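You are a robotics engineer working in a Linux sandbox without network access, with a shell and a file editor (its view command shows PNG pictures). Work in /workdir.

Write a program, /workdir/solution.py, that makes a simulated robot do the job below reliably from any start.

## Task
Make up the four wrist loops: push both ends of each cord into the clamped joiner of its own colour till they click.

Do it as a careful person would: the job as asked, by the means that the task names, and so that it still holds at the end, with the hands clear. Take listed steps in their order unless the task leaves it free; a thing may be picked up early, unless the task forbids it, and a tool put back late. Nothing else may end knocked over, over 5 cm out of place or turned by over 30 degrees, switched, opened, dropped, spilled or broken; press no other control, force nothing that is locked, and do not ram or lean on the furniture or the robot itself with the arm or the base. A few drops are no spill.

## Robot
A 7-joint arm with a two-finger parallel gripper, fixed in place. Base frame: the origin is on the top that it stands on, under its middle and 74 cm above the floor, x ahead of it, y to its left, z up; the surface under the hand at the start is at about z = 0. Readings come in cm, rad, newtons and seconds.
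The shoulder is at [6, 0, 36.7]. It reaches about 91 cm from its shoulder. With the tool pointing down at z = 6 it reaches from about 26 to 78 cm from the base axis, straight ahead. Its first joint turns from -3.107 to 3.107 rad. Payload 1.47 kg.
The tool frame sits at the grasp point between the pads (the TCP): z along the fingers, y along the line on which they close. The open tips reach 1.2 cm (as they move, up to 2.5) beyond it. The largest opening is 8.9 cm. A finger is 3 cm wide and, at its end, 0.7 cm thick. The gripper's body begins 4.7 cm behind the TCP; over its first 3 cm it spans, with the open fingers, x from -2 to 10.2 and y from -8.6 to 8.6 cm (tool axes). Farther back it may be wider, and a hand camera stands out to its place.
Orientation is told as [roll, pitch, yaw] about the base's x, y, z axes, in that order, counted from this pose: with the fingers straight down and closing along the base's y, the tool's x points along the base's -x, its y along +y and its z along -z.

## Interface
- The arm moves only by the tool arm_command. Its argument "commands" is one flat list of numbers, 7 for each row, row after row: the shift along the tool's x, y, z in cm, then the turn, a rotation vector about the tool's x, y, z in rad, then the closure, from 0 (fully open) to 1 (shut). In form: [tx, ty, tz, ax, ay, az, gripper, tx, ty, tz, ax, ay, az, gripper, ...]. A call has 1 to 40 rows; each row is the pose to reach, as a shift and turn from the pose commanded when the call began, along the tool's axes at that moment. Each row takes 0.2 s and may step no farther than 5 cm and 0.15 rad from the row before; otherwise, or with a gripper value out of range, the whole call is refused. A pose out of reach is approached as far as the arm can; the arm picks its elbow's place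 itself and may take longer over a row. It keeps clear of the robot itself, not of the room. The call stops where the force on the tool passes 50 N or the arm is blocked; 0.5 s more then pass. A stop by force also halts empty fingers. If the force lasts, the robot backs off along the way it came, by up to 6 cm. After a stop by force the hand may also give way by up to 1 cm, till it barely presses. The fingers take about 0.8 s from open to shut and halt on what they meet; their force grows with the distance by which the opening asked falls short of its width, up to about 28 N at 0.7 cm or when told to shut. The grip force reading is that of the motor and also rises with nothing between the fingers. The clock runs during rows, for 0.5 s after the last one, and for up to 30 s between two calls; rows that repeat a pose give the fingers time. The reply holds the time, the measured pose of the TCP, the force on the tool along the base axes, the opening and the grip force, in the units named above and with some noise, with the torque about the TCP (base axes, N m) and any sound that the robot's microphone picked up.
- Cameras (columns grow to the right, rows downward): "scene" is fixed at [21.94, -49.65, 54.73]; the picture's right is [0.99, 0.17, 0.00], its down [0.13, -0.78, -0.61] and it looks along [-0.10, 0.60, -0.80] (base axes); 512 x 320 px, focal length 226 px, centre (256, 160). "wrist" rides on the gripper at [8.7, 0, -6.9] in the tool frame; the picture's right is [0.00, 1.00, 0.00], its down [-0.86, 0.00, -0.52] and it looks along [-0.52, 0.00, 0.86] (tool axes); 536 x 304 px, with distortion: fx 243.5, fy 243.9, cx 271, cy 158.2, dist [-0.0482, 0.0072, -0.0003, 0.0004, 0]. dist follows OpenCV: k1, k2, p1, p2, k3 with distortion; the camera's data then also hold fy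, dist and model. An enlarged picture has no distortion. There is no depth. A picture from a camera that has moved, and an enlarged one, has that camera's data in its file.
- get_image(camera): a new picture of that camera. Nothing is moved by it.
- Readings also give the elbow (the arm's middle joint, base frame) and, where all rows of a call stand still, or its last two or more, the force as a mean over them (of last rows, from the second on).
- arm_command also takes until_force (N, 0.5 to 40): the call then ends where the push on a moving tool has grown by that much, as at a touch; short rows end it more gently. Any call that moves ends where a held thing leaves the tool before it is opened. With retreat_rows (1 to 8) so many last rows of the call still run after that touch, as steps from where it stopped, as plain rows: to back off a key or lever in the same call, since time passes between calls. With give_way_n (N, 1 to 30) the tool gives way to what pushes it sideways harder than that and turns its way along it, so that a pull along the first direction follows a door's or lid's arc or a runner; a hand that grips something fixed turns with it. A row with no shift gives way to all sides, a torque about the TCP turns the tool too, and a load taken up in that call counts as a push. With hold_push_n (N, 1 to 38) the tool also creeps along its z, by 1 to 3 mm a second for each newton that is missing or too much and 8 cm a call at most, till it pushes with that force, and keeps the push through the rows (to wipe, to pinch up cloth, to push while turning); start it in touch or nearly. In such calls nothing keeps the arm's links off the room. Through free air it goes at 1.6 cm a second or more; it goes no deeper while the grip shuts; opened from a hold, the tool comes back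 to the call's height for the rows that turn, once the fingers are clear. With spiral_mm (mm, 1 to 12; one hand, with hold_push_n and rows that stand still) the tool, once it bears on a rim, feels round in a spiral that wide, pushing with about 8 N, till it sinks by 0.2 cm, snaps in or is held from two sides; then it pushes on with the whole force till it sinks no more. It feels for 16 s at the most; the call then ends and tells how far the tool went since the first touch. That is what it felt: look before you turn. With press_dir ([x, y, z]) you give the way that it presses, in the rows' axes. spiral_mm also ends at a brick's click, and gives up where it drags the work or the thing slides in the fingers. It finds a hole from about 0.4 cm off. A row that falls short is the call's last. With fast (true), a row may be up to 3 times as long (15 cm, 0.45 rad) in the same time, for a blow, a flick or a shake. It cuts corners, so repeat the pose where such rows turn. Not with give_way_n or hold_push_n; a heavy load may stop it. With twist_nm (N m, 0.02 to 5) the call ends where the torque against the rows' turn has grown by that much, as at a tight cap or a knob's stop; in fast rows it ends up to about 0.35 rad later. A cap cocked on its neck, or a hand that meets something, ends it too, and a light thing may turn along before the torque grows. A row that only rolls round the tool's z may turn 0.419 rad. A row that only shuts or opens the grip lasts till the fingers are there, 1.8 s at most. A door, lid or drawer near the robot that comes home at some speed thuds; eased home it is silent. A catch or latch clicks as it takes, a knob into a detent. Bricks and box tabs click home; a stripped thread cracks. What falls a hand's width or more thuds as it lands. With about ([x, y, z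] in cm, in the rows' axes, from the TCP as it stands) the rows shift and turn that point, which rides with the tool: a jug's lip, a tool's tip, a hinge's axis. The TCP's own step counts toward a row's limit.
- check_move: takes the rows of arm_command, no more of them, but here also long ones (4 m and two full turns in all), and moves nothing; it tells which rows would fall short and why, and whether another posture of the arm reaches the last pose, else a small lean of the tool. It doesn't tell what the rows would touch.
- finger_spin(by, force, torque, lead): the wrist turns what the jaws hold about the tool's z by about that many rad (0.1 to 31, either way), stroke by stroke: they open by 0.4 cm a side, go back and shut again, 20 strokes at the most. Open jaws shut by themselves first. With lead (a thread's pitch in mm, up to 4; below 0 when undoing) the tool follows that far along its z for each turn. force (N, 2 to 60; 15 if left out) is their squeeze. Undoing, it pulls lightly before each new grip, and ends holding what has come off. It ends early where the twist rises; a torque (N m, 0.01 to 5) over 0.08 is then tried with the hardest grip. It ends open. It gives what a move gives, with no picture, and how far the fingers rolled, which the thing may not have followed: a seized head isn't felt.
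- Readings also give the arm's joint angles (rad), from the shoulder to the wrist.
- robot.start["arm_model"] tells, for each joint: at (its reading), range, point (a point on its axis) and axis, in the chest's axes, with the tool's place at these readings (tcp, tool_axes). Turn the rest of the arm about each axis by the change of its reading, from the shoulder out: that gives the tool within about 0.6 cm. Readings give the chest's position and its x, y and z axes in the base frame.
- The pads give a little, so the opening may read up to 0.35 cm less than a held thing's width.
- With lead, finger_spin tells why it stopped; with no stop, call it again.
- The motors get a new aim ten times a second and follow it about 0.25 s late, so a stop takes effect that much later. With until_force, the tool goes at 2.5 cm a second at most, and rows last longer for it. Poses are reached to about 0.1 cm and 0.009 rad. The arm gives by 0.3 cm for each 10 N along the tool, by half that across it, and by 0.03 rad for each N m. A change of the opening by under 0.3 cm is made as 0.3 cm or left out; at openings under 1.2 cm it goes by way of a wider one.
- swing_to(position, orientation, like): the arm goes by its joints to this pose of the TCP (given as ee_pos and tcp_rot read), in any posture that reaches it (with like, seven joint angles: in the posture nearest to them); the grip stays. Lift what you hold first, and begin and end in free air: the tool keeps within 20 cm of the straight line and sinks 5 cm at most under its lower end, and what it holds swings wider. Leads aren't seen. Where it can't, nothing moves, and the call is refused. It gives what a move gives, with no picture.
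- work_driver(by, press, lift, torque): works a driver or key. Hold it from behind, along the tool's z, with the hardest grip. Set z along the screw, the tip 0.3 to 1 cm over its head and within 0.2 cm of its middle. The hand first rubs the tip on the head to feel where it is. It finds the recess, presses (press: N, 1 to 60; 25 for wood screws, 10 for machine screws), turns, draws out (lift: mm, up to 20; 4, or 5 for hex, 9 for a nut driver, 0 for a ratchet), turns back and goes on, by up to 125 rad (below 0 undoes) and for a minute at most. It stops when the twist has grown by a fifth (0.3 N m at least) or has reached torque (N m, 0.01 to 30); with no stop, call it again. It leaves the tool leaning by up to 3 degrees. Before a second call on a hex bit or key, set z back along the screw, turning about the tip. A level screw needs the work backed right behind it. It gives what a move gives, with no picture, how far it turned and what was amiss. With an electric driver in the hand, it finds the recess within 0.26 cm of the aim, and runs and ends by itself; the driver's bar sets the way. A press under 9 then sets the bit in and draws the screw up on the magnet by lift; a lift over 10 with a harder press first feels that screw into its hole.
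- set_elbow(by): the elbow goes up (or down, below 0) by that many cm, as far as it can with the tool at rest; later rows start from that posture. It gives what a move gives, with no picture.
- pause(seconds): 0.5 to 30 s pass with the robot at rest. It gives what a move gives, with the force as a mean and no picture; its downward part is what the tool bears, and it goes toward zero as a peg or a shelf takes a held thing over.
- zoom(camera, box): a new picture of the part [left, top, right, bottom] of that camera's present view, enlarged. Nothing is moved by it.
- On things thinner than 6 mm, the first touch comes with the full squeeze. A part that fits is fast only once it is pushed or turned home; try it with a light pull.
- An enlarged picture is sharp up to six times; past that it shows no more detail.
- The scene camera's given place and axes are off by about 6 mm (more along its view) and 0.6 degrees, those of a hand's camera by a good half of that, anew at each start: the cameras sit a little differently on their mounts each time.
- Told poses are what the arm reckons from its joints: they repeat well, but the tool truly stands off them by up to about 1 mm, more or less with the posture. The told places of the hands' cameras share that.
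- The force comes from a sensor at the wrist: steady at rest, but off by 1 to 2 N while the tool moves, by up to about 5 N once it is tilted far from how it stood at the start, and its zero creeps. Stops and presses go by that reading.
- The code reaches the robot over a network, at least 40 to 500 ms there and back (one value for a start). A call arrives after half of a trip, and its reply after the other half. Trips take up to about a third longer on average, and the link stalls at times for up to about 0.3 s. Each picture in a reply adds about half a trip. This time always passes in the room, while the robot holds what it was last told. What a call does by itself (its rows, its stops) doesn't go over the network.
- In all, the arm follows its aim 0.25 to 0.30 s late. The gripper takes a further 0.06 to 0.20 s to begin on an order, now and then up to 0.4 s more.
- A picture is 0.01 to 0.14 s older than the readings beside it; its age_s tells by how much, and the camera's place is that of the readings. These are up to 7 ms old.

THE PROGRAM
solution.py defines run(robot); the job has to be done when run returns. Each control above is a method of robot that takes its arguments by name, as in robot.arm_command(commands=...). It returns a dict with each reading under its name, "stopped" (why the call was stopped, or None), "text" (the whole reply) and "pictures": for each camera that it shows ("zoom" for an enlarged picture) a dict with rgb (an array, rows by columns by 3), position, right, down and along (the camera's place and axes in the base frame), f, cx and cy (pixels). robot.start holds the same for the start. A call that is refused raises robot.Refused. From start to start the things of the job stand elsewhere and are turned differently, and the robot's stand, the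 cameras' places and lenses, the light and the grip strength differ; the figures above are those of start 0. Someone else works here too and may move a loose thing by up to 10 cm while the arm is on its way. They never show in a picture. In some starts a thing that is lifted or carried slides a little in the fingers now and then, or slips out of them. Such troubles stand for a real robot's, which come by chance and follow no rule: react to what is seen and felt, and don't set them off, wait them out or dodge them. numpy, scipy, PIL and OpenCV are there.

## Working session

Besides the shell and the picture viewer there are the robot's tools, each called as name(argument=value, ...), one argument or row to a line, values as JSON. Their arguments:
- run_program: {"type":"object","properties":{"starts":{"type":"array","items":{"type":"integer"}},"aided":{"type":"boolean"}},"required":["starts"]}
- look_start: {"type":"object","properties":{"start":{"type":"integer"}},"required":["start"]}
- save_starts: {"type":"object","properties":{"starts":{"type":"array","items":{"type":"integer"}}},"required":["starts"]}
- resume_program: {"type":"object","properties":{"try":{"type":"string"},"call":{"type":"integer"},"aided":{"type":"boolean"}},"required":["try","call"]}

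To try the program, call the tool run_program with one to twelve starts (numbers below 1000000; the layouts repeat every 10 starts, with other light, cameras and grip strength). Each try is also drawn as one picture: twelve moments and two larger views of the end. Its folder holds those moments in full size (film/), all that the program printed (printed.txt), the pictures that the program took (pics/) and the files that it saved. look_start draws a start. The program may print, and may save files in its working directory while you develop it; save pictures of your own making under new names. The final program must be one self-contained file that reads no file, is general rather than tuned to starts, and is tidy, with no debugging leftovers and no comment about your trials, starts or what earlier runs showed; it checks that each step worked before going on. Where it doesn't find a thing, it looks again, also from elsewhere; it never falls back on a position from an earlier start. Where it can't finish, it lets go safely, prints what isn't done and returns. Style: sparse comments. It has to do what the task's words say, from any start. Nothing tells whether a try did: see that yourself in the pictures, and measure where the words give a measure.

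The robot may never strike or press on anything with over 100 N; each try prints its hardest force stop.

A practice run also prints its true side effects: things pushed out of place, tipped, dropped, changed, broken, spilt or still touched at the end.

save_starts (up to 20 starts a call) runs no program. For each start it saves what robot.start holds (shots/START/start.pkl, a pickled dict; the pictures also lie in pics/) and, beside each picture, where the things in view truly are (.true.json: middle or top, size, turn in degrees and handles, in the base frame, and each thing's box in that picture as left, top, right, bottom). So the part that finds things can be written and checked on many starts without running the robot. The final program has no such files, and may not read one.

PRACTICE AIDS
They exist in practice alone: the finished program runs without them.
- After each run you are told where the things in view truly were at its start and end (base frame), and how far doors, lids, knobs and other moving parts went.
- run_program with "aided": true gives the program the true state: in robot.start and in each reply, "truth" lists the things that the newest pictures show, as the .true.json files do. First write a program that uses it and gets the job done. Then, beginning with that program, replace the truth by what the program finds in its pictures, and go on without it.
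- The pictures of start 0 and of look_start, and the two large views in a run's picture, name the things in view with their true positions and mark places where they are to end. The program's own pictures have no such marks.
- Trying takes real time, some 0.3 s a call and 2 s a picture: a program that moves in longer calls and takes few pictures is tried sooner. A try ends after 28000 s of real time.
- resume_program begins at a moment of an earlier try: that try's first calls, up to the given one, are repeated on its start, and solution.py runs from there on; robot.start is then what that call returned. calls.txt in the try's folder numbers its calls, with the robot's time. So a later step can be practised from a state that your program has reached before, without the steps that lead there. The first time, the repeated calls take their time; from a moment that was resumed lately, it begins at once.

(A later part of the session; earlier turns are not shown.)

```bash
cd /workdir && cat parts/e_job.py
```

```text
class Trouble(Exception):
    """The job cannot go on."""


def patch_of(centre, radius):
    return np.array([centre + radius * share * heading(angle)
                     for angle in np.arange(8) * np.pi / 4 for share in (0.4, 0.7, 1.0)]) * [1, 1, 0]


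def free_width(colour, points, middle, yaw):
    """How far either side of a grip on a cord stays clear of these cord points."""
    ahead, aside = Plug(*middle[:2], yaw).local(points)
    near, between = abs(ahead) < FINGER_HALF_WIDTH + 0.4, abs(aside) < 0.62
    if np.sum(near & between & (points[:, 3] != COLOURS.index(colour))) > 4:
        return 0.0
    return np.min(abs(aside[near & ~between]), initial=9.0)


class Job:
    def __init__(self, robot):
        self.robot = robot
        self.arm = Arm(robot)
        self.rail = None
        self.seated = {colour: [] for colour in COLOURS}
        self.plugs = {colour: [] for colour in COLOURS}
        self.points = np.zeros((0, 4))
        self.eye = None
        self.setbacks = dict.fromkeys(COLOURS, 0)
        self.fumbles = dict.fromkeys(COLOURS, 0)
        self.chance = np.random.default_rng(0)

    def has_room(self, position, axes):
        """Whether the hand keeps off the stand, the card behind the rail and whatever is beyond the work."""
        hand = position + HAND @ axes.T
        along, out = self.rail.local(hand)
        behind = np.where(abs(along) < 28, np.minimum(7 + 0.35 * hand[:, 2], 15), 15)
        return np.all((out > -behind) & (polar(hand)[0] < 86) & ((stand_distance(hand) > 1) | (hand[:, 2] > 15)))

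    def suits(self, position, axes):
        """Whether a pose seems within the arm's range."""
        span, back = fold(position, axes)
        twist = twist_at(position, yaw_of(axes))
        return (LEAST_TWIST <= twist <= MOST_TWIST and LEAST_SPAN - 0.3 < span < MOST_SPAN + 0.3
                and back < ELBOW_BACK + 1 and self.has_room(position, axes))

    def rest_station(self):
        """In free air before the rail, with the upper arm upright."""
        return SHOULDER + heading(polar(self.rail.place(0, 20))[1]) * 42 + UP * 20, self.rail.yaw, 0.0

    def go(self, station):
        """Takes the empty hand to a station by a way that has room; returns whether it arrived."""
        self.arm.rise()
        for way in ((station,), (self.rest_station(), station)):
            if all(self.has_room(*pose) for pose in self.arm.route(way)[2:]):
                return self.arm.travel(*way)
        return False

    def hover_over(self, centre, axes):
        """Goes over a spot; returns whether the hand can come down on it from there."""
        high = centre * [1, 1, 0] + UP * HOVER_HEIGHT
        return self.go((high, yaw_of(axes), 0.0)) and self.arm.can_reach(*pose_round(centre, axes, 1.8))

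    def locate_rail(self):
        arm = self.arm
        found = [find_rail(View(picture)) for picture in self.robot.start["pictures"].values()]
        self.rail, fit = max(found, key=lambda result: result[1])
        radius, bearing = polar(arm.position)
        height = UP * max(arm.position[2], 26)
        radius = np.clip(radius, 38, 55)
        for swing in (-0.5, 0.0, -1.0, -1.5, 0.4):
            if fit > 0.35:
                break
            arm.glide((SHOULDER + heading(swing) * radius + height, None, 0.0))
            self.rail, fit = max((find_rail(arm.picture(camera)) for camera in ("scene", "wrist")), key=lambda r: r[1])
        if fit <= 0.35:
            raise Trouble("the joiners were not found")
        front = SHOULDER + heading(polar(self.rail.place(0, 16))[1]) * radius + height
        arm.glide((front, None, 0.0))
        arm.swing(front, tool_axes(self.rail.yaw))
        arm.travel(arm.camera_station(self.rail.middle - 2 * self.rail.inward, self.rail.yaw, 0.0, 32))
        closer, closer_fit = find_rail(arm.picture())
        if closer_fit > 0.3:
            self.rail = closer

    def measure_rail(self):
        """Sights the holes from several sides, to place them and the hand camera exactly."""
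        arm, sightings = self.arm, []
        views = [(0, 0.6, 0.35, 20), (-1, -0.6, 0.35, 19), (-1, 0.0, 0.1, 18), (1, 0.0, 0.6, 16), (1, 0.6, 0.2, 19),
                 (1, -0.6, 0.35, 19), (0, 0.0, 0.4, 17), (0, -0.5, 0.2, 18), (-1, 0.3, 0.5, 18), (1, 0.0, 0.1, 18)]
        for count, (slot, swing, lean, distance) in enumerate(views, 1):
            rail = self.rail
            target = rail.middle + rail.along * slot * JOINER_PITCH
            if not self.go(arm.camera_station(target, rail.yaw + swing, lean, distance)):
                continue
            colours = COLOURS[slot + 1:slot + 3]
            view = arm.close_up([rail.hole(colour, side) for colour in colours for side in (-1, 1)], 25)
            sightings += [(view, colour, side, pixel) for colour in colours
                          for side, pixel in find_holes(view, rail, colour, 1.2).items()]
            if count >= 6 and len(sightings) >= 16:
                rail, mount, error = adjust(sightings, rail)
                if error < 0.05:
                    self.rail, arm.mount = rail, mount
                    return
        raise Trouble("the joiners' holes could not be measured")

    def lookouts(self, spots):
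        """Stations for seeing these spots close and from above, the best first."""
        arm, rated = self.arm, []
        target = spots.mean(0)
        outward = heading(polar(target)[1])
        hidden = arm.hand_mask()
        swings, leans = (0, 0.5, -0.5, 1, -1, 1.6, -1.6, 2.2, -2.2), (-0.45, -0.22, 0)
        distances, shifts = (18, 22, 26, 31), (0, 5, 10, 15, -6, -12)
        for swing, lean, distance, shift in itertools.product(swings, leans, distances, shifts):
            station = arm.camera_station(target + outward * shift, self.rail.yaw + swing, lean, distance)
            position, axes = station[0], tool_axes(*station[1:])
            if position[2] < TRAVEL_HEIGHT or polar(position)[0] < 23 or not self.suits(position, axes):
                continue
            camera = arm.camera_at(position, axes)
            camera.hidden = hidden
            rays = spots - camera.position
            coarseness = np.mean(rays @ camera.axes[:, 2] * np.linalg.norm(rays, axis=1)) / camera.position[2]
            rated.append((10 * (1 - camera.shows(spots).mean()) + coarseness / 10 + 0.3 * abs(swing), station))
        return [station for _, station in sorted(rated, key=lambda pair: pair[0])]

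    def look_at(self, spots):
        if any(self.go(station) for station in self.lookouts(spots)[:8]):
            centre = spots.mean(0)
            self.remember(Sight(self.arm.close_up(spots, 25), self.rail, centre, 28))

    def remember(self, sight):
        self.eye = sight.view.position
        self.points = np.vstack([self.points[~sight.covers(self.points, 1.0)], sight.cords()])
        for colour in COLOURS:
            loose = 2 - len(self.seated[colour])
            found = sight.plugs(colour) if loose else []
            kept = [plug for plug in self.plugs[colour] if not sight.covers(plug.middle[None], 3.2)[0]
                    and all(np.linalg.norm(plug.middle - other.middle) > 1.5 for other in found)]
            self.plugs[colour] = (found + kept)[:loose]

    def cord(self, colour):
        return self.points[self.points[:, 3] == COLOURS.index(colour)]

    def forget(self, colour):
        self.points = self.points[self.points[:, 3] != COLOURS.index(colour)]
        self.plugs[colour] = []

    def knows(self, colour):
        return len(self.plugs[colour]) + len(self.seated[colour]) == 2

    def survey(self, colours, near):
        """Looks the table over, outward from a point, till the ends of these cords are found."""
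        targets = [self.rail.place(along, out) for along, out in
                   ((-33, 18), (-22, 8), (-14, 18), (0, 12), (16, 18), (26, 4), (36, 14))]
        for target in sorted(targets, key=lambda point: apart(point, near)):
            if all(self.knows(colour) for colour in colours):
                break
            self.look_at(patch_of(target + self.chance.uniform(-2, 2, 3), 13))

    def find_again(self, colour, near):
        """Looks for a cord that has moved, first where it should lie."""
        self.forget(colour)
        self.look_at(patch_of(near, 13))
        for _ in range(2):
            cord = self.cord(colour)
            if self.knows(colour) or not len(cord):
                break
            near = np.append(cord[np.argmax(apart(cord, near)), :2], 0)
            self.look_at(patch_of(near, 10))
        if len(self.cord(colour)) < POINTS_PER_CORD * 0.85:
            self.survey([colour], near)
        cord = self.cord(colour)
        if len(cord) and not self.knows(colour):
            self.look_at(patch_of(np.append(np.median(cord[:, :2], 0), 0), 10))

    def crowding(self, colour):
        """Low for a cord that lies near the rail's middle and whose loop would cover no other."""
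        own = self.cord(colour)
        if not len(own):
            return 1e3
        loose = [index for index, other in enumerate(COLOURS) if other != colour and len(self.seated[other]) < 2]
        along, out = self.rail.local(self.points[np.isin(self.points[:, 3], loose)])
        covered = (abs(along - self.rail.local(self.rail.joiner(colour))[0]) < 4) & (out < 17)
        return abs(np.median(self.rail.local(own)[0])) + min(0.3 * covered.sum(), 15)

    def precedence(self, colour):
        """A loop once begun is finished first, unless it keeps giving trouble."""
        return self.setbacks[colour] // 4, not self.seated[colour], self.crowding(colour)

    def grip_yaw(self, colour, plug):
        """A yaw near the plug's from which the wrist can turn it to the rail; the long way is a last resort."""
        own, final = twist_at(plug.middle, plug.yaw), twist_at(self.rail.middle, self.rail.yaw)
        for twist in (final + wrap(own - final), own):
            change = np.clip(twist, LEAST_TWIST + 0.05, MOST_TWIST - 0.05) - twist
            if abs(change) < 0.35 and abs(twist - final) < np.pi + 0.6 + 0.3 * self.setbacks[colour]:
                return plug.yaw + change
        return None

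    def grip_for(self, colour, plug, points):
        """The centre, tool axes and opening for taking a plug by its barrel; None where there is no room."""
        yaw = self.grip_yaw(colour, plug)
        free = free_width(colour, points, plug.place(-GRIP_BACK, 0.0), plug.yaw)
        corners = plug.place(np.array([-2.7, -2.7, 0.5, 0.5]), np.array([-1.8, 1.8, -1.8, 1.8]))
        if yaw is None or free < 1.4 or self.rail.distance(corners).min() < 0.3:
            return None
        centre = plug.place(-GRIP_BACK / 3, 0.0) - heading(yaw) * GRIP_BACK * 2 / 3
        axes = eased(centre + UP * GRIP_DEPTH, tool_axes(yaw), heading(yaw))
        roll = abs(axes[2, 1])
        grip = centre, axes, max(min(2 * free - 2.3, 2.4 - 5 * roll), 1.6)
        return grip if roll < 0.17 and self.suits(*pose_round(*grip)) else None

    def natural_side(self, colour, plug):
        """The hole that leaves the loop untwisted: the end with the cord on its right goes in on the left."""
        if self.seated[colour]:
            return -self.seated[colour][0]
        rest = [other.middle for other in self.plugs[colour] if other is not plug] or self.cord(colour)
        return 1 if np.sum(np.clip(plug.local(rest)[1], -3, 3)) > 0 else -1

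    def grip_plug(self, colour, plug):
        """Takes a plug by its barrel; returns where its middle sits in the tool's axes, or None."""
        arm = self.arm
        sight = Sight(arm.close_up(patch_of(plug.middle, 3.5), 10), self.rail, plug.middle, 7, 0.05)
        found = [other for other in sight.plugs(colour)
                 if apart(other.middle, plug.middle) < 2 and abs(wrap(other.yaw - plug.yaw)) < 0.5]
        if not found:
            return None
        plug = min(found, key=lambda other: apart(other.middle, plug.middle))
        grip = self.grip_for(colour, plug, sight.cords())
        table = grip and arm.shut_round(*grip, gap=0.18)
        if table is None or not 0.85 < arm.width < 1.15:
            arm.open_to(1.8)
            return None
        return arm.true_axes.T @ (plug.middle + UP * table - arm.true_position) * [1, 0, 1]

    def set_down(self, opening=2.2):
        """Lays what the fingers hold on the table under them and lifts the hand away."""
        arm = self.arm
        low = arm.position * [1, 1, 0] + UP * (FINGER_TIP + 0.35)
        arm.straight(low, eased(low, tool_axes(yaw_of(arm.axes))), step=1.0, until_force=4)
        arm.open_to(opening)
        arm.rise()

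    def carry(self, colour, side, middle):
        """Brings the held plug round the front of the other loops, to stand before its hole."""
        arm, rail = self.arm, self.rail
        slot = rail.local(rail.hole(colour, side))[0]
        along, out = rail.local(arm.position)
        way = [(rail.place(slot, 9, TRAVEL_HEIGHT), rail.yaw, 0.0)]
        made = [rail.local(rail.joiner(other))[0] for other in COLOURS if self.seated[other]]
        if not self.seated[colour] and any((loop - slot) * (loop - along) < 0 for loop in made):
            way.insert(0, (rail.place(slot, 20, TRAVEL_HEIGHT), rail.yaw, 0.0))
        if not self.seated[colour] and out < 8 and abs(along) > 15:
            way.insert(0, (rail.place(along, 14, TRAVEL_HEIGHT), None, 0.0))
        way.append((rail.place(slot, 8, rail.middle[2] + middle[2]), rail.yaw, 0.0))
        way = [station for station in way[:-1] if polar(station[0])[0] > 23] + way[-1:]
        return not (arm.rise(until_force=8) or arm.glide(*way, until_force=8)) and arm.width > 0.85

    def check_grip(self, middle):
        """The held plug's tip in the tool's axes, and the lean that levels it; None if it has shifted too far."""
        arm = self.arm
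        expected, axis = arm.true_position + arm.true_axes @ middle, -arm.true_axes[:, 0]
        view = arm.close_up([expected - 2.6 * axis, expected + 3 * axis], 4)
        (ahead, aside, pitch), misfit = held_plug(view, expected, arm.true_axes)
        if misfit > 0.06 or not -0.45 < pitch < 0.2 or not -0.4 < ahead < 0.5:
            return None
        lean = -pitch if pitch < -0.05 else 0.0
        return middle + [np.clip(ahead, -0.15, 0.15) - ahead - PLUG_TIP, aside, -tip_rise(-lean)], lean

    def push_axes(self, hole, lean):
        rail = self.rail
        return eased(hole + GRIP_DEPTH * UP - 2 * rail.inward, tool_axes(rail.yaw, lean), rail.inward)

    def line_up(self, hole, tip, axes):
        """Sets the tip just before the hole as the camera sees it; returns the hole's place."""
        arm, rail = self.arm, self.rail
        if arm.straight(hole - 1.8 * rail.inward - axes @ tip, axes, step=1.0, rest=1, until_force=5):
            return None
        score, points = rim_scores(arm.close_up(hole, 10), rail, hole, 0.3, 0.3)
        if score.max() > 0.4:
            hole = hole + rail.along * (rail.along @ (point_at(points, peak(score)) - hole))
        position = hole - 0.25 * rail.inward - axes @ tip
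        arm.straight(position, axes, step=0.5, rest=1)
        arm.settle(position, axes)
        return hole

    def press(self, hole, tip, axes, from_behind=False):
        """Pushes in small steps with the tool kept to its axes; returns whether it clicked, and the tip's depth."""
        arm, inward = self.arm, self.rail.inward
        arm.straight(arm.position, rest=2, loaded=True)
        idle, aside = arm.force, np.zeros(3)
        arm.sounds.clear()
        for _ in range(30):
            level = turn(0.7 * Rotation.from_matrix(axes @ arm.true_axes.T).as_rotvec())
            shift = aside + inward * (0.18 - aside @ inward)
            stopped = arm.straight(arm.position + shift, level @ arm.axes, rest=2, loaded=True)
            load, offset = arm.force - idle, arm.true_position + arm.true_axes @ tip - hole
            push, depth = -load @ inward, offset @ inward
            # A plug held by its barrel guides the hand; one pushed from behind must be kept on its axis.
            aside = -0.7 * offset if from_behind else 0.013 * load
            hardest = 38 if from_behind else 14 if depth < ENTERED else 30
            if arm.heard_click() or stopped or depth > PIN_LENGTH + 0.25 or push > hardest:
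                break
        arm.straight(arm.true_position, arm.true_axes, rest=1, loaded=True)
        return arm.heard_click(), depth

    def rear_push(self, hole, aside):
        """Takes a half-seated plug by its tapered tail, where the pads cannot slip, and pushes it home."""
        arm, axes = self.arm, self.push_axes(hole, 0.0)
        for back in (4.15, 4.55, 4.95):
            arm.open_to(1.6)
            arm.settle(hole - axes @ [-back, aside, GRIP_DEPTH], axes)
            arm.open_to(0)
            if arm.width < 0.9:
                break
        if arm.width < 0.2:
            return False
        reach = FINGER_HALF_WIDTH + PLUG_TIP + np.interp(arm.width, [0.62, 1.0], [1.75, 1.15])
        width = arm.width
        clicked, depth = self.press(hole, np.array([-reach, aside, GRIP_DEPTH]), axes, from_behind=True)
        return clicked or (depth > PIN_LENGTH - 0.1 and arm.width < width + 0.05)

    def push_home(self, hole, tip, lean):
        axes = self.push_axes(hole, lean)
        hole = self.line_up(hole, tip, axes)
        if hole is None:
            return False
        clicked, depth = self.press(hole, tip, axes)
        return clicked or (depth > ENTERED and self.arm.width > 0.85 and self.rear_push(hole, tip[1]))

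    def let_go(self):
        arm = self.arm
        clear = arm.position + UP * 1.5
        arm.open_to(1.6)
        arm.straight(clear, eased(clear, tool_axes(yaw_of(arm.axes)), heading(yaw_of(arm.axes))))
        arm.rise()

    def fit_end(self, colour, plug):
        """One try at taking a plug from under the hand into its hole."""
        arm = self.arm
        side = self.natural_side(colour, plug)
        hole = self.rail.hole(colour, side)
        middle = self.grip_plug(colour, plug)
        if middle is None:
            return False
        hold = self.carry(colour, side, middle) and self.check_grip(middle)
        if hold and self.push_home(hole, *hold):
            self.seated[colour].append(side)
            self.let_go()
            return True
        out = self.rail.local(arm.position)[1]
        if out < 8 and arm.straight(arm.position - self.rail.inward * (9 - out), step=0.5, until_force=12):
            self.let_go()
        else:
            self.set_down()
        return False

    def loose_ends(self, colour):
        """A cord's loose plugs, and its other ends in sight that lead neither to these nor into a hole."""
        cord, ends = self.cord(colour), list(self.plugs[colour])
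        known = [plug.middle for plug in ends]
        for side in self.seated[colour]:
            barrel = self.rail.hole(colour, side) - self.rail.inward
            known.append(self.eye + (barrel - self.eye) * self.eye[2] / (self.eye[2] - barrel[2]))
        for seed in self.chance.permutation(cord)[:3]:
            paths = [trace(cord, seed, seed[2] + flip) for flip in (0, np.pi)]
            tips = [Plug(*path[-1, :3]) for path in paths if len(path)]
            for place in known:
                gaps = [apart(tip.middle, place) + self.chance.uniform(0, 0.5 * self.setbacks[colour]) for tip in tips]
                if min(gaps, default=9) < 7 + 0.5 * self.setbacks[colour] and tips:
                    del tips[np.argmin(gaps)]
            ends += tips
        return ends

    def pinch_axes(self, spot, yaw):
        """The tool's axes for pinching a cord here, or None."""
        axes = eased(spot + UP * FINGER_TIP, tool_axes(yaw))
        upright = abs(axes[2, 1]) < 0.12 and abs(axes[2, 0]) < 0.3
        return axes if upright and self.suits(*pose_round(spot, axes, 1.8)) else None

    def best_move(self, colour, end, path, yaw, slack):
        """The cost, goal and turn of the best move for the last point of a path that starts at an end.

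        slack is the length of cord beyond that point.
        """
        rail, spot = self.rail, np.append(path[-1, :2], 0)
        x, y, spin = (a.ravel() for a in np.meshgrid(*[np.arange(-24.0, 25, 2)] * 2, np.arange(-2.4, 2.5, 0.3)))
        shift = np.column_stack([x, y, 0 * x])
        bearing = np.arctan2(*(end.middle - spot)[1::-1])
        *passing, plug = (spot + share * shift + apart(end.middle, spot) * heading(bearing + share * spin)
                          for share in (0.3, 0.6, 1.0))
        goal, moved = spot + shift, apart(plug, end.middle)
        carried = cKDTree(np.vstack([path[:, :2], end.place(np.arange(-1.5, 2, 0.5), 0.0)[:, :2]]))
        lying = cKDTree(np.vstack([self.points[carried.query(self.points[:, :2])[0] > 0.6, :2], rail.holes()[:, :2]]))
        cost = (0.25 * apart(goal, spot) + 1.5 * abs(spin) + 0.1 * apart(plug, rail.joiner(colour))
                + 1.5 * abs(twist_at(plug, end.yaw + spin) - twist_at(rail.middle, rail.yaw))
                + 4 * excess(lying.query(plug[:, :2])[0], 4) + 0.3 * excess(rail.local(goal)[1], 0, 18)
                + 5 * (excess(polar(plug)[0], 27, 62) + excess(rail.local(plug)[1], 7, 24) + excess(moved, 7))
                + 5 * excess(stand_distance(plug), 16) + 8 * np.sum([rail.distance(p) < 1 for p in passing], 0))
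        if self.seated[colour]:
            cost[apart(goal, rail.joiner(colour)) > max(slack - 5, apart(spot, rail.joiner(colour)) - 1)] = np.inf
        else:
            cost += excess(-self.natural_side(colour, end) * end.local(plug)[1], 0)
        twist = twist_at(spot, yaw) + spin - wrap(polar(goal)[1] - polar(spot)[1])
        cost[excess(twist, LEAST_TWIST, MOST_TWIST) + excess(rail.local(goal)[1], 4, 26) > 0] = np.inf
        cost += self.chance.uniform(0, 0.5 * self.setbacks[colour], len(cost))
        for k in np.argsort(cost)[:200]:
            if np.isfinite(cost[k]) and self.suits(goal[k] + UP * FINGER_TIP, tool_axes(yaw + spin[k])):
                return cost[k], goal[k], spin[k]
        return np.inf, spot, 0.0

    def moves(self, colour):
        """Ways to bring an end to free table by pinching the cord behind it: spot, yaw, goal, turn; the best first."""
        cord, rated = self.cord(colour), []
        for end in self.loose_ends(colour):
            path = trace(cord, end.place(-1.0, 0.0), end.yaw + np.pi)
            whole, doubt = CORD_LENGTH, 0.0
            if len(path) and end not in self.plugs[colour]:
                whole = min(path[-1, 3] + apart(path[-1], self.rail.joiner(colour)) + 1, CORD_LENGTH)
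                doubt = 8 + excess(path[-1, 3], 26)
            for k in range(0, len(path), 2):
                spot, length = np.append(path[k, :2], 0), path[k, 3]
                free = free_width(colour, self.points, spot, path[k, 2])
                if (not 3 < length < 20 or free < 1.3 or in_line(cord, path[k], 1.7, 0.6).sum() < 8
                        or self.rail.distance(spot) < 3 or self.rail.local(spot)[1] > TABLE_DEPTH - 2):
                    continue
                for yaw in (path[k, 2], path[k, 2] + np.pi):
                    axes = self.pinch_axes(spot, yaw)
                    if axes is not None:
                        cost, goal, spin = self.best_move(colour, end, path[:k + 1], yaw, whole - length)
                        cost += (0.4 * length + excess(length, 0, 11) + 4 * excess(free, 2.2) + 40 * abs(axes[2, 1])
                                 + doubt + self.chance.uniform(0, self.setbacks[colour]))
                        rated.append((cost, (spot, yaw, goal, spin)))
        return [move for cost, move in sorted(rated, key=lambda pair: pair[0]) if np.isfinite(cost)]

    def pinch(self, colour, spot, yaw):
        arm = self.arm
        cord = Sight(arm.close_up(patch_of(spot, 3.5), 10), self.rail, spot, 7, 0.05, CORD_RADIUS).cords()
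        cord = cord[(cord[:, 3] == COLOURS.index(colour)) & (abs(wrap(2 * (cord[:, 2] - yaw))) < 1.4)]
        if np.min(apart(cord, spot), initial=9) > 1.5:
            return False
        near = cord[apart(cord, cord[np.argmin(apart(cord, spot))]) < 1.3]
        spot = np.append(near[:, :2].mean(0), CORD_RADIUS)
        axes = self.pinch_axes(spot, yaw + np.angle(np.mean(np.exp(2j * (near[:, 2] - yaw)))) / 2)
        if axes is None or arm.shut_round(spot, axes, 1.8, gap=0.0) is None or not 0.2 < arm.width < 0.8:
            arm.open_to(1.8)
            return False
        return True

    def shift_cord(self, colour):
        """Moves a cord so that one of its ends can be gripped; returns where to look for it next."""
        arm = self.arm
        for spot, yaw, goal, spin in self.moves(colour)[:12]:
            if self.hover_over(spot, self.pinch_axes(spot, yaw)):
                if not self.pinch(colour, spot, yaw):
                    return spot
                if not arm.rise(DRAG_HEIGHT, until_force=8):
                    arm.glide((goal + UP * DRAG_HEIGHT, yaw + spin, 0.0), until_force=5)
                self.set_down(1.6)
                return arm.position
        return self.rail.joiner(colour) - self.rail.inward * 14

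    def reach_plug(self, colour):
        """Takes the hand over the plug whose way to the joiner opens the cord's bend; returns it, or None."""
        joiner = self.rail.joiner(colour)
        for plug in sorted(self.plugs[colour], key=lambda end: self.natural_side(colour, end) * end.local(joiner)[1]):
            grip = self.grip_for(colour, plug, self.points)
            if grip and self.hover_over(*grip[:2]):
                return plug

    def work_on(self, colour):
        """One step towards a loop: fits an end if one can be gripped, or else moves the cord."""
        plug = self.reach_plug(colour) if self.fumbles[colour] < 2 else None
        fitted = plug is not None and self.fit_end(colour, plug)
        self.setbacks[colour] = 0 if fitted else self.setbacks[colour] + 1
        self.fumbles[colour] = 0 if fitted or plug is None else self.fumbles[colour] + 1
        front = self.rail.joiner(colour) - self.rail.inward * 14
        if plug is None:
            self.find_again(colour, self.shift_cord(colour))
        elif not fitted:
            self.find_again(colour, self.arm.position)
        elif len(self.seated[colour]) < 2:
            self.find_again(colour, front + (plug.middle - front) * min(1, 17 / apart(plug.middle, front)))
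        else:
            self.forget(colour)
            self.look_at(patch_of(front + 4 * self.rail.inward, 11))

    def empty_holes(self, colours):
        """Looks down on these joiners; returns the holes, as (colour, side), that show no plug."""
        arm, rail = self.arm, self.rail
        ends = [(colour, side) for colour in colours for side in (-1, 1)]
        holes = np.array([rail.hole(*end) for end in ends])
        barrels = holes[:, None] - np.arange(1.0, 1.7, 0.1)[:, None] * rail.inward
        for swing, lean, behind in ((0.0, -0.25, 3.5), (1.4, 0.0, -2.0), (0.0, -0.3, 0.0)):
            if self.go(arm.camera_station(holes.mean(0) + behind * rail.inward, rail.yaw + swing, lean, 20)):
                view = arm.close_up(barrels.reshape(-1, 3), 25)
                filled = ramp(unlike_wood(view, barrels)[0], 0.25, 0.6).mean(1)
                return [end for end, share in zip(ends, filled) if share < 0.4]
        return []

    def recount(self):
        """Strikes off the ends that have come out again; returns whether there were any."""
        empty = self.empty_holes(COLOURS[:2]) + self.empty_holes(COLOURS[2:])
        lost = [(colour, side) for colour, side in empty if side in self.seated[colour]]
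        for colour, side in lost:
            self.seated[colour].remove(side)
            self.find_again(colour, self.rail.joiner(colour) - self.rail.inward * 10)
        return bool(lost)

    def make_loops(self):
        self.arm.open_to(1.6)
        self.survey(COLOURS, self.rail.place(-40, 10))
        for _ in range(MOST_STEPS):
            open_loops = [c for c in COLOURS if len(self.seated[c]) < 2 and self.setbacks[c] < MOST_SETBACKS]
            if open_loops:
                self.work_on(min(open_loops, key=self.precedence))
            elif not self.recount():
                return

    def withdraw(self):
        if self.arm.closure == 1:
            self.set_down()
        self.arm.rise()
        if self.rail is not None:
            self.go(self.rest_station())


def run(robot):
    job = Job(robot)
    try:
        job.locate_rail()
        job.measure_rail()
        job.make_loops()
    except (Trouble, robot.Refused) as trouble:
        print("Stopped:", trouble)
    job.withdraw()
    for colour in COLOURS:
        if len(job.seated[colour]) < 2:
            print(f"Not done: the {colour} loop has {len(job.seated[colour])} of its 2 ends in.")
```

```bash
cd /workdir && cat parts/b_rail.py parts/c_cords.py parts/x_faults.py parts/z_debug.py build.sh res.sh mkres.py r_pitch.py
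```

```text
def peak(score):
    """Sub-pixel row and column of a map's highest point."""
    where = np.unravel_index(np.argmax(score), score.shape)
    fine = np.array(where, float)
    for axis in range(2):
        line = score[:, where[1]] if axis == 0 else score[where[0]]
        k = where[axis]
        if 0 < k < len(line) - 1:
            fine[axis] += 0.5 * (line[k - 1] - line[k + 1]) / min(line[k - 1] - 2 * line[k] + line[k + 1], -1e-9)
    return fine


def rim_scores(view, rail, centre, half_width, half_height, step=0.025):
    """How well a hole's pale rim fits at each point of the joiners' face round centre."""
    reach = int(0.52 / step)
    across = step * np.arange(-int(half_width / step) - reach, int(half_width / step) + reach + 1)
    height = step * np.arange(-int(half_height / step) - reach, int(half_height / step) + reach + 1)
    points = centre + across[None, :, None] * rail.along + height[:, None, None] * UP
    patch, seen = view.warp(points)
    radius = step * np.hypot(*np.mgrid[-reach:reach + 1, -reach:reach + 1])
    template = np.exp(-0.5 * ((radius - RIM_RADIUS) / 0.05) ** 2).astype(np.float32)
    score = cv2.matchTemplate(patch.min(2), template, cv2.TM_CCOEFF_NORMED)
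    whole = ndimage.minimum_filter(seen, 2 * reach + 1)[reach:-reach, reach:-reach]
    return score * whole, points[reach:-reach, reach:-reach]


def point_at(points, fine):
    return np.array([ndimage.map_coordinates(points[..., k], fine[:, None], order=1)[0] for k in range(3)])


def find_holes(view, rail, colour, slack):
    """Pixels of a joiner's two holes, by side; empty where they don't show clearly."""
    step = 0.025
    score, points = rim_scores(view, rail, rail.joiner(colour), HOLE_PITCH / 2 + slack, slack, step)
    gap = round(HOLE_PITCH / step)
    loose = ndimage.maximum_filter(score, 9)
    pair = np.minimum(loose[:, :-gap], loose[:, gap:])
    row, column = np.unravel_index(np.argmax(pair), pair.shape)
    if pair[row, column] < 0.35:
        return {}
    found = {}
    for side, middle in ((-1, column), (1, column + gap)):
        window = np.s_[max(row - 8, 0):row + 9, max(middle - 8, 0):middle + 9]
        found[side] = view.project(point_at(points[window], peak(score[window])))
    return found


def adjust(sightings, rail):
    """The rail's pose and the hand camera's mount that best explain all hole sightings."""
    def misses(unknown):
        trial = Rail(*unknown[:4])
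        for view in {s[0] for s in sightings}:
            view.set_mount(unknown[4:])
        errors = [(view.project(trial.hole(colour, side)) - pixel) / view.focal[0]
                  * np.linalg.norm(trial.joiner(colour) - view.told_position)
                  for view, colour, side, pixel in sightings]
        priors = (unknown[3:] - start[3:]) / [0.1, 0.4, 0.4, 0.4, 0.006, 0.006, 0.006]
        return np.concatenate([np.ravel(errors) / 0.03, priors])

    start = np.array([*rail.middle[:2], rail.yaw, HOLE_HEIGHT, *np.zeros(6)])
    best = least_squares(misses, start, loss="soft_l1", x_scale="jac").x
    return Rail(*best[:4]), best[4:], 0.03 * np.mean(abs(misses(best)[:-7]))


def disc(radius):
    size = 2 * int(radius) + 1
    return cv2.getStructuringElement(cv2.MORPH_ELLIPSE, (size, size))


def weighted_blur(image, weight, sigma):
    return blur(image * weight[..., None], sigma) / (blur(weight, sigma)[..., None] + 1e-9)


def colour_index(shade, ground):
    """Which colour a pixel has, from its shade: its channels as shares of the ground's round it."""
    shares = np.log(shade + 1e-3)
    red, green, blue = np.moveaxis(shares + np.log(ground + 4), -1, 0)
    return np.select([shares[..., 1] - shares[..., 0] < -0.25,
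                      green - red > 0.22 + 0.38 * (blue - red),
                      blue - green + 0.5 * shares[..., 1] > -0.3], [0, 2, 3], 1)


def tint(shade):
    """How far (0 to 1) each pixel's hue differs from the ground's; shadows have none."""
    red, green, blue = np.moveaxis(np.log(shade), -1, 0)
    return ramp(np.hypot(red - green, blue - green), 0.2, 0.55)


def coverage(shade):
    """How much of each pixel a far cord takes up: it is darker than a shadow, or of another hue."""
    red, green, blue = np.moveaxis(shade, -1, 0)
    darkest = np.minimum(red, green)
    hue = (np.maximum(blue, red) - darkest) / (darkest + 0.45)
    return np.maximum(np.minimum(ramp(darkest, 0.92, 0.55), ramp(hue, 0.1, 0.5)), ramp(darkest, 0.7, 0.4))


def bare_wood(patch, step):
    green = blur(patch[..., 1], 0.05 / step)
    wood = is_wood(patch) & (green > 0.75 * cv2.morphologyEx(green, cv2.MORPH_CLOSE, disc(0.42 / step)))
    return np.uint8(wood)


class Plug:
    """A cord's end: its middle, and the heading in which its pin points."""

    def __init__(self, x, y, yaw):
        self.middle = np.array([x, y, PLUG_RADIUS])
        self.yaw = yaw

    def local(self, points):
        offset = np.asarray(points)[..., :2] - self.middle[:2]
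        return offset @ heading(self.yaw)[:2], offset @ heading(self.yaw + np.pi / 2)[:2]

    def place(self, ahead, aside):
        forward, left = heading(self.yaw), heading(self.yaw + np.pi / 2)
        return self.middle + np.multiply.outer(ahead, forward) + np.multiply.outer(aside, left)


def in_line(points, point, reach, width):
    ahead, aside = Plug(*point[:3]).local(points)
    return (abs(ahead) < reach) & (abs(aside) < width)


def silhouette(points, eye, middle, axis, softness):
    """How far (0 to 1) the sight lines from eye through points meet a plug with its cord."""
    rays = points - eye
    rays /= np.linalg.norm(rays, axis=-1, keepdims=True)
    slant = rays @ axis
    offset = eye - middle
    nearest = offset - rays * ((rays @ offset - slant * (axis @ offset)) / (1 - slant ** 2))[..., None]
    ahead = nearest @ axis
    aside = np.linalg.norm(nearest - ahead[..., None] * axis, axis=-1)
    stretch = np.sqrt(1 - slant ** 2) / np.maximum(abs(slant), 0.3)
    gaps = np.hypot((ahead[..., None] - STATIONS) * stretch[..., None], aside[..., None]) - RADII
    return ramp(-gaps.min(-1), -softness, softness)


class Sight:
    """What one picture shows of the table round a point: thin things, cords and plugs by colour."""

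    def __init__(self, view, rail, centre, half, step=0.1, height=0.35):
        self.view, self.grid, self.height = view, Grid(centre, half, step), height
        points = self.grid.points(height)
        patch, _ = view.warp(points)
        self.seen = view.shows(points) & (np.linalg.norm(points - view.position, axis=-1) < SIGHT_RANGE)
        self.seen &= np.linalg.norm(points[..., :2] - centre[:2], axis=-1) < half - step
        wood = cv2.erode(bare_wood(patch, step) * self.seen, disc(0.15 / step))
        self.table = (cv2.morphologyEx(wood, cv2.MORPH_CLOSE, disc(1.5 / step)) > 0) & self.seen & ~rail.covers(points)
        ground = weighted_blur(patch, np.float32(wood), 0.5 / step)
        shade = (patch + 4) / (ground + 4)
        self.thing = np.float32((tint if step < 0.1 else coverage)(shade) * self.table)
        crest = self.thing / np.maximum(shade[..., :2].min(-1), 0.25) ** 6
        self.colour = colour_index(weighted_blur(shade, crest, 0.2 / step), ground)

    def at(self, image, points):
        return sample(np.float32(image), self.grid.pixels(points))

    def covers(self, points, margin=0.5):
        inner = cv2.erode(np.uint8(self.seen), disc(margin / self.grid.step), borderValue=0)
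        return self.at(inner, points) > 0.5

    def cords(self):
        """Points on the middle lines of cords, as rows of x, y, heading and colour index."""
        step = self.grid.step
        smooth = blur(self.thing, 0.22 / step)
        xx, yy, xy = (cv2.Sobel(smooth, cv2.CV_32F, *order) / (2 * step) ** 2 for order in ((2, 0), (0, 2), (1, 1)))
        pieces, _ = ndimage.label(smooth > 0.2, np.ones((3, 3)))
        sizeable = (np.bincount(pieces.ravel())[pieces] * step ** 2 > 1.2) & (pieces > 0)
        inner = cv2.erode(np.uint8(self.table), disc(0.6 / step)) > 0
        rows, columns = np.nonzero(sizeable & inner & (xx + yy < -1.5))
        pixels = np.stack([columns, rows], -1)
        across = 0.5 * np.arctan2(-2 * xy, yy - xx)[rows, columns]
        normal = np.stack([np.cos(across), np.sin(across)], -1)
        crest = smooth[rows, columns] >= np.maximum(sample(smooth, pixels + normal), sample(smooth, pixels - normal))
        places = self.grid.origin + step * pixels
        found = np.column_stack([places, across + np.pi / 2, self.colour[rows, columns]])[crest]
        found = found[np.sort(np.unique(np.round(found[:, :2] / 0.3), axis=0, return_index=True)[1])]
        return found[[np.sum(in_line(found, point, 1.0, 0.2)) > 3 for point in found]] if len(found) else found

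    def fit_plug(self, guess, own):
        """The plug pose near guess that matches the own-coloured pixels best, and its misfit."""
        ahead, aside = np.meshgrid(np.arange(-2.3, 2.5, 0.1), np.arange(-1.1, 1.15, 0.1))
        points = guess.place(ahead.ravel(), aside.ravel()) - UP * (PLUG_RADIUS - self.height)
        shown, foreign = self.at(own, points), self.at(self.thing - own, points)
        softness = 0.04 + np.linalg.norm(guess.middle - self.view.position) / self.view.focal[0]

        def misses(pose):
            model = silhouette(points, self.view.position, Plug(*pose).middle, heading(pose[2]), softness)
            return model - np.clip(model, shown, shown + 0.75 * foreign)

        best = least_squares(misses, [*guess.middle[:2], guess.yaw], diff_step=1e-4, x_scale=[1, 1, 0.5], max_nfev=12)
        return Plug(*best.x), np.mean(best.fun ** 2)

    def plugs(self, colour):
        """The plugs of a colour that show whole, the clearest first."""
        own = self.thing * (self.colour == COLOURS.index(colour))
        bulk = blur(own, 0.4 / self.grid.step)
        rows, columns = np.nonzero((bulk > 0.5) & (bulk == cv2.dilate(bulk, disc(0.6 / self.grid.step))))
        yaws, shifts = (a.ravel() for a in np.meshgrid(np.arange(0, 2 * np.pi, 0.13), np.arange(-0.4, 1.0, 0.2)))
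        fits = []
        for row, column in sorted(zip(rows, columns), key=lambda spot: -bulk[spot])[:8]:
            blob = self.grid.place(row, column, PLUG_RADIUS)
            trials = [Plug(*(blob + shift * heading(yaw))[:2], yaw) for yaw, shift in zip(yaws, shifts)]
            score = self.at(own, np.array([trial.place(*PROBES[:2]) for trial in trials])) @ PROBES[2]
            plug, misfit = self.fit_plug(trials[np.argmax(score)], own)
            ends = self.at(own, plug.place(*np.meshgrid([2.6, 3.0], np.arange(-0.4, 0.41, 0.1)))).max(0).min() < 0.6
            if ends and misfit < 0.06 and self.at(self.table, plug.place(*PROBES[:2])).mean() > 0.85:
                fits.append((misfit, plug))
        found = []
        for _, plug in sorted(fits, key=lambda fit: fit[0]):
            if all(np.linalg.norm(plug.middle - other.middle) > 0.8 for other in found):
                found.append(plug)
        return found[:2]


def unlike_wood(view, points):
    """How far the hue at a grid of points is from the table's, and how much darker they are."""
    warm, cool, light = log_colours(view.warp(points)[0])
    wood_warm, wood_cool, wood_light = log_colours(wood_colour(view.rgb))
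    return np.hypot(warm - wood_warm, cool - wood_cool), wood_light - light


def tip_rise(pitch):
    """How much higher the tip is when a plug lies on the table with this pitch."""
    return np.interp(pitch, [-0.35, 0.0, 0.3], [-0.4, 0.0, 0.87])


def held_plug(view, middle, axes):
    """The shift (ahead, aside, pitch) of the plug in the fingers from where it should be, and the misfit."""
    axis, aside, up = (axes * [-1, 1, -1]).T
    ahead, across = np.meshgrid(np.arange(-2.2, 2.6, 0.04), np.arange(-0.4, 0.41, 0.04))
    points = middle + ahead[..., None] * axis + across[..., None] * aside
    hue, darkness = unlike_wood(view, points)
    shown = np.maximum(ramp(hue, 0.2, 0.45), ramp(darkness, 0.8, 1.2)).ravel()

    def misses(change):
        tip = middle + (PLUG_TIP + change[0]) * axis + change[1] * aside + tip_rise(change[2]) * up
        pointing = axis * np.cos(change[2]) + up * np.sin(change[2])
        surplus = silhouette(points.reshape(-1, 3), view.position, tip - PLUG_TIP * pointing, pointing, 0.05) - shown
        # Other cords may show beyond the plug.
        return np.maximum(surplus, 0.75 * surplus)

    start = min(itertools.product(np.arange(-0.8, 0.81, 0.2), [0.0], (-0.35, -0.15, 0.0, 0.15)),
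                key=lambda change: np.sum(misses(change) ** 2))
    best = least_squares(lambda change: misses(change - 1), np.add(start, 1), diff_step=1e-2, max_nfev=15)
    return best.x - 1, np.mean(best.fun ** 2)


def trace(points, place, yaw):
    """Follows a cord's points on from a place, over small gaps; returns rows of x, y, heading and length."""
    path, gap = [], 0
    for length in np.arange(0.5, CORD_LENGTH, 0.5):
        place = place[:2] + 0.5 * heading(yaw)[:2]
        ahead, aside = Plug(*place, yaw).local(points)
        bend = wrap(2 * (points[:, 2] - yaw)) / 2
        near = (abs(ahead) < 0.4) & (abs(aside) < 0.4 + 0.1 * gap) & (abs(bend) < 0.8)
        gap = 0 if near.any() else gap + 1
        if gap > 6:
            break
        if near.any():
            place = place + np.median(aside[near]) * heading(yaw + np.pi / 2)[:2]
            yaw += np.median(bend[near])
            path.append([*place, yaw, length])
    return np.reshape(path, (-1, 4))


# dev only: fault injection
_count = {'press': 0, 'carry': 0, 'home': 0}
_press0, _carry0, _home0, _grip0 = Job.press, Job.carry, Job.push_home, Job.grip_plug
def _press(self, hole, tip, axes, from_behind=False):
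    _count['press'] += 1
    if not from_behind and _count['press'] in (1, 5):
        print('INJECT half press')
        arm = self.arm
        arm.straight(arm.position + self.rail.inward * 0.75, step=0.1, rest=2, loaded=True)
        print('force', arm.force, arm.sounds[-1:])
        depth = (arm.true_position + arm.true_axes @ tip - hole) @ self.rail.inward
        arm.straight(arm.true_position, arm.true_axes, rest=1, loaded=True)
        return False, depth
    return _press0(self, hole, tip, axes, from_behind)
Job.press = _press
def _carry(self, colour, side, middle):
    _count['carry'] += 1
    if _count['carry'] in (3, 5):
        print('INJECT drop')
        arm = self.arm; travel = arm.glide
        def t(*way, **k):
            poses = arm.route(way); arm.send(poses[:max(1, len(poses) // 2)])
            arm.open_to(1.6); arm.open_to(0)
            return travel(*way, **k)
        arm.glide = t
        try: return _carry0(self, colour, side, middle)
        finally: del arm.glide
    return _carry0(self, colour, side, middle)
Job.carry = _carry
def _home(self, hole, tip, lean):
    _count['home'] += 1
    if _count['home'] == 6:
        print('INJECT false click'); self.line_up(hole, tip, self.push_axes(hole, lean)); return True
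    return _home0(self, hole, tip, lean)
Job.push_home = _home


import pickle as _pk, time as _tm, sys as _sys
_run = run
_log = open('log.txt', 'w'); _print = print
def print(*a, **k):
    k.setdefault('file', _log); k['flush'] = True; _print(*a, **k)
    if str(a[0]).startswith(('END', 'Not done', 'Stopped', 'STOP')): _print(*a)
DBG = []
class _Proxy:
    def __init__(s, r):
        s._r = r; s.start = r.start; s.Refused = r.Refused; s.f = open('trace.txt', 'w'); s.n = 0
    def __getattr__(s, name):
        def call(**kw):
            who = []
            fr = _sys._getframe(1)
            while fr and len(who) < 6:
                if fr.f_code.co_name not in ('send', 'note', '<genexpr>'): who.append(fr.f_code.co_name)
                fr = fr.f_back
            try:
                o = getattr(s._r, name)(**kw)
            except s._r.Refused as e:
                print('REFUSED', name, who[:3], e, file=s.f, flush=True); raise
            s.n += 1
            w = '<'.join(who[:3])
            if 'ee_pos' in o:
                s.t = o['t']
                print(s.n, o['t'], w, o['ee_pos'], o['tcp_rot'], 'F', o.get('mean force', o['contact_force']), 'w', o['gripper_width'], o['grasp_force'], 'q', np.round(o['joint angles'], 2).tolist(), 'e', np.round(o['elbow']).tolist(), o.get('heard', ''), (o['stopped'] or '')[:90], file=s.f, flush=True)
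                if o['stopped'] and 'as was asked' not in o['stopped']: print('STOP', s.n, w, o['stopped'][:90])
            else:
                print(s.n, name, w, o['text'][:200].replace('\n', ' '), o.get('heard', ''), file=s.f, flush=True)
            if o.get('pictures'):
                DBG.append((s.n, who[:3], dict(list(o['pictures'].values())[0]), o.get('truth')))
            return o
        return call
_P = [None]; MAXFAIL = 40; STEPS = dict.fromkeys(COLOURS, 0)
def _fmt(x):
    if isinstance(x, Plug): return 'Plug(%.2f %.2f %.0f)' % (*x.middle[:2], np.degrees(x.yaw) % 360)
    if isinstance(x, (list, tuple)): return '(' + ' '.join(_fmt(y) for y in x) + ')'
    if isinstance(x, float): return '%.3f' % x
    return str(x)
def _spy(cls, name):
    f = getattr(cls, name)
    def g(self, *a, **k):
        self.info = ''; n = _P[0].n
        r = f(self, *a, **k)
        print(f'[{n}-{_P[0].n}]', name, _fmt(a), '->', _fmt(r), _fmt(self.info), flush=True); self.info = ''
        return r
    setattr(cls, name, g)
for _n in 'grip_plug carry check_grip line_up press pinch shift_cord find_again survey rear_push empty_holes'.split():
    if hasattr(Job, _n): _spy(Job, _n)
SIGHTS = []; STATES = []
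_moves = Job.moves
def _mv(self, colour):
    r = _moves(self, colour); print('moves', len(r), _fmt(r[:1])); return r
Job.moves = _mv
_sinit = Sight.__init__
def _sight(self, view, rail, *a):
    _sinit(self, view, rail, *a); SIGHTS.append((_P[0].n, a, view.hidden.astype(bool)))
Sight.__init__ = _sight
_jinit = Job.__init__
def _job(self, robot):
    _jinit(self, robot); _P.append(self)
Job.__init__ = _job
_work = Job.work_on
def _work_on(self, colour):
    print('==', colour, 'seated', self.seated[colour], 'plugs', _fmt(self.plugs[colour]), 'pts', len(self.cord(colour)), 't', _P[0].t)
    if sum(STEPS.values()) >= MAXFAIL: raise Trouble('dev limit')
    STEPS[colour] += 1; STATES.append((_P[0].n, colour, self.points.copy(), {c: [(*p.middle[:2], p.yaw) for p in v] for c, v in self.plugs.items()}, copy.deepcopy(self.seated), dict(self.setbacks)))
    _work(self, colour)
Job.work_on = _work_on
def run(robot):
    np.set_printoptions(precision=2, suppress=True, linewidth=170)
    _P[0] = _Proxy(robot); t0 = _tm.time()
    try:
        _run(_P[0])
        print('END t', _P[0].t, 'calls', _P[0].n, 'pics', len(DBG), 'real', round(_tm.time() - t0), 'failures', STEPS)
    finally:
        j = _P[1]
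        for d in DBG: d[2]['rgb'] = cv2.imencode('.png', np.asarray(d[2]['rgb']))[1]
        _pk.dump({'pics': DBG, 'sights': [(n, a, np.packbits(h), h.shape) for n, a, h in SIGHTS], 'states': STATES, 'mount': j.arm.mount, 'rail': j.rail and [*j.rail.middle[:2], j.rail.yaw, j.rail.middle[2]]}, open('dbg.pkl', 'wb'))
cd /workdir; cat parts/[a-e]_*.py $1 parts/z_debug.py > solution.py; python3 -c "import ast;ast.parse(open('solution.py').read())"
# res.sh run file ARGS
cd /workdir; python3 mkres.py $1 $2; echo "ARGS = $3" >> /tmp/res.py; sh build.sh /tmp/res.py
import sys,pickle,numpy as np
D=pickle.load(open(f'runs/{sys.argv[1]}/dbg.pkl','rb'))
open('/tmp/res.py','w').write(f'''

def resumed(robot, closure):
    robot.start = dict(robot.start); robot.start['pictures'] = robot.get_image(camera='wrist')['pictures']
    job = Job(robot); job.rail = Rail(*{[float(x) for x in D['rail']]}); job.arm.mount = np.array({D['mount'].tolist()}); job.arm.closure = closure
    return job
'''+open(sys.argv[2]).read())
def run(robot):
    job = resumed(robot, 1.0)
    colour, side, mid = ARGS
    job.seated[colour] = [-side]
    hold = job.carry(colour, side, np.array(mid)) and job.check_grip(np.array(mid))
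    ok = hold and job.push_home(job.rail.hole(colour, side), *hold)
    _print('result', hold, ok)
    job.arm.open_to(1.6); job.arm.rise(); job.withdraw()
```

```bash
cd /workdir && ls runs | tail -15; ls runs/026_start44 | head; sed -n 120,140p runs/026_start44/trace.txt | cut -c1-220
```

```text
023_start47
023_start48
023_start49
024_start47
025_start42
026_start40
026_start41
026_start42
026_start43
026_start44
026_start45
026_start46
026_start47
026_start48
026_start49
calls.txt
dbg.pkl
film
film.png
log.txt
pics
printed.txt
solution.py
trace.txt
120 176.1 straight<shut_round<pinch [21.97, -29.41, 5.69] [0.0, -0.001, -0.173] F [0.3, -0.6, 0.6] w 1.88 0.1 q [-1.04, 0.29, -0.02, 2.71, 0.06, 0.14, 2.2] e [13.0, -12.0, 63.0]  
121 177.6 straight<shut_round<pinch [22.01, -29.48, 3.67] [0.0, -0.001, -0.173] F [-0.1, -0.3, 0.2] w 1.88 0.0 q [-1.05, 0.38, -0.01, 2.69, 0.07, 0.07, 2.19] e [14.0, -14.0, 62.0]  
122 178.5 straight<settle<shut_round [21.89, -29.48, 3.8] [0.0, -0.002, -0.182] F [0.1, -0.2, 0.3] w 1.88 0.1 q [-1.05, 0.38, -0.01, 2.69, 0.07, 0.07, 2.19] e [14.0, -14.0, 62.0]  
123 179.4 straight<settle<shut_round [22.01, -29.45, 3.69] [0.0, -0.002, -0.171] F [0.3, 0.1, 0.4] w 1.88 0.1 q [-1.05, 0.38, -0.01, 2.69, 0.07, 0.07, 2.18] e [14.0, -14.0, 62.0]  
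124 180.4 straight<settle<shut_round [22.0, -29.46, 3.7] [0.0, -0.002, -0.181] F [0.4, 0.3, 0.1] w 1.88 0.0 q [-1.05, 0.38, -0.01, 2.69, 0.08, 0.07, 2.19] e [14.0, -14.0, 62.0]  
125 183.6 straight<shut_round<pinch [21.99, -29.54, 2.53] [0.0, -0.002, -0.18] F [0.4, -0.1, 0.4] w 1.88 0.1 q [-1.05, 0.43, -0.0, 2.68, 0.08, 0.04, 2.18] e [14.0, -15.0, 61.0]  stopped in row 12: the force on the tool c
126 184.7 straight<shut_round<pinch [21.9, -29.43, 2.53] [-0.002, 0.007, -0.181] F [0.3, 0.2, 0.5] w 1.88 0.1 q [-1.03, 0.43, -0.02, 2.68, 0.08, 0.04, 2.19] e [15.0, -15.0, 61.0]  
127 185.8 open_to<shut_round<pinch [21.91, -29.43, 2.53] [-0.002, 0.007, -0.18] F [0.29, 0.27, 0.24] w 0.28 28.1 q [-1.03, 0.43, -0.02, 2.68, 0.08, 0.04, 2.19] e [15.0, -15.0, 61.0]  
128 188.3 rise<shift_cord<g [21.88, -29.39, 7.0] [-0.002, 0.007, -0.181] F [-0.5, 0.0, -0.1] w 0.28 27.9 q [-0.98, 0.24, -0.08, 2.72, 0.06, 0.19, 2.2] e [12.0, -10.0, 64.0]  
129 190.3 glide<shift_cord<g [20.1, -31.45, 6.99] [0.004, 0.002, 0.574] F [-1.2, 1.3, -0.5] w 0.28 27.5 q [-1.21, 0.26, 0.04, 2.68, -0.07, 0.2, 1.47] e [11.0, -12.0, 64.0]  
130 192.2 glide<shift_cord<g [18.45, -32.41, 6.76] [0.007, -0.009, 1.101] F [-1.7, 2.6, -0.6] w 0.28 28.0 q [-1.41, 0.28, 0.16, 2.66, -0.2, 0.22, 0.98] e [9.0, -13.0, 64.0]  stopped in row 6: the force on the tool change
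131 194.5 straight<set_down<shift_cord [18.42, -32.5, 2.89] [0.005, 0.0, 1.1] F [-1.5, 2.0, 0.9] w 0.28 28.1 q [-1.31, 0.43, 0.05, 2.63, -0.26, 0.09, 1.04] e [11.0, -16.0, 61.0]  
132 195.6 open_to<set_down<shift_cord [18.52, -32.5, 2.9] [0.0, 0.009, 1.108] F [-0.16, 0.62, 0.55] w 1.6 0.1 q [-1.29, 0.43, 0.03, 2.64, -0.27, 0.07, 1.04] e [11.0, -16.0, 61.0]  
133 197.6 rise<set_down<shift_cord [18.3, -32.2, 9.34] [0.0, -0.003, 1.103] F [-2.1, 2.8, -1.8] w 1.64 1.5 q [-1.42, 0.17, 0.19, 2.7, -0.1, 0.28, 0.91] e [9.0, -10.0, 65.0]  
134 199.5 swing<travel<go [17.68, -32.85, 8.91] [0.007, 0.028, 1.814] F [-17.6, 25.5, -8.1] w 1.8 6.0 q [-1.24, 0.18, 0.0, 2.7, -0.04, 0.23, 0.14] e [9.0, -10.0, 65.0]  
135 201.0 rise<go<look_at [17.28, -32.07, 9.0] [0.005, 0.002, 1.801] F [-4.3, 7.2, 0.6] w 1.64 1.8 q [-1.23, 0.17, 0.0, 2.72, -0.02, 0.26, 0.13] e [9.0, -9.0, 65.0]  stopped in row 1: the arm was blocked; the commanded p
136 203.0 swing<travel<go [16.73, -31.77, 10.0] [-0.052, 0.04, 2.403] F [-18.8, 23.2, -15.6] w 1.56 0.0 q [-1.3, 0.11, 0.05, 2.74, 0.21, 0.29, -0.71] e [9.0, -8.0, 65.0]  
137 204.9 swing<travel<go [16.17, -30.88, 9.81] [-0.195, 0.131, 2.946] F [-8.6, 8.0, -5.6] w 1.56 0.0 q [-1.3, 0.15, -0.02, 2.65, 0.43, 0.51, -1.53] e [8.0, -9.0, 65.0]  the arm was blocked; the commanded pose is now the
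138 206.4 swing<travel<go [17.24, -26.76, 6.59] [-0.396, 0.202, -2.889] F [-3.1, 18.4, -5.8] w 1.56 0.0 q [-1.31, 0.33, 0.02, 2.53, 0.3, 0.7, -1.85] e [10.0, -14.0, 63.0] pop the arm was blocked; the commanded pose is no
139 207.7 rise<go<look_at [18.16, -31.08, 11.24] [-0.295, 0.206, -2.876] F [-0.2, -0.2, 0.1] w 1.6 0.0 q [-1.31, 0.21, 0.01, 2.48, 0.28, 0.77, -1.83] e [9.0, -11.0, 64.0] thud 
140 209.1 swing<travel<go [26.31, -44.86, 20.74] [0.0, 0.22, -2.597] F [0.2, -0.2, 0.5] w 1.6 0.1 q [-1.27, 0.26, 0.04, 2.08, 0.27, 0.87, -1.95] e [10.0, -12.0, 64.0]  
```

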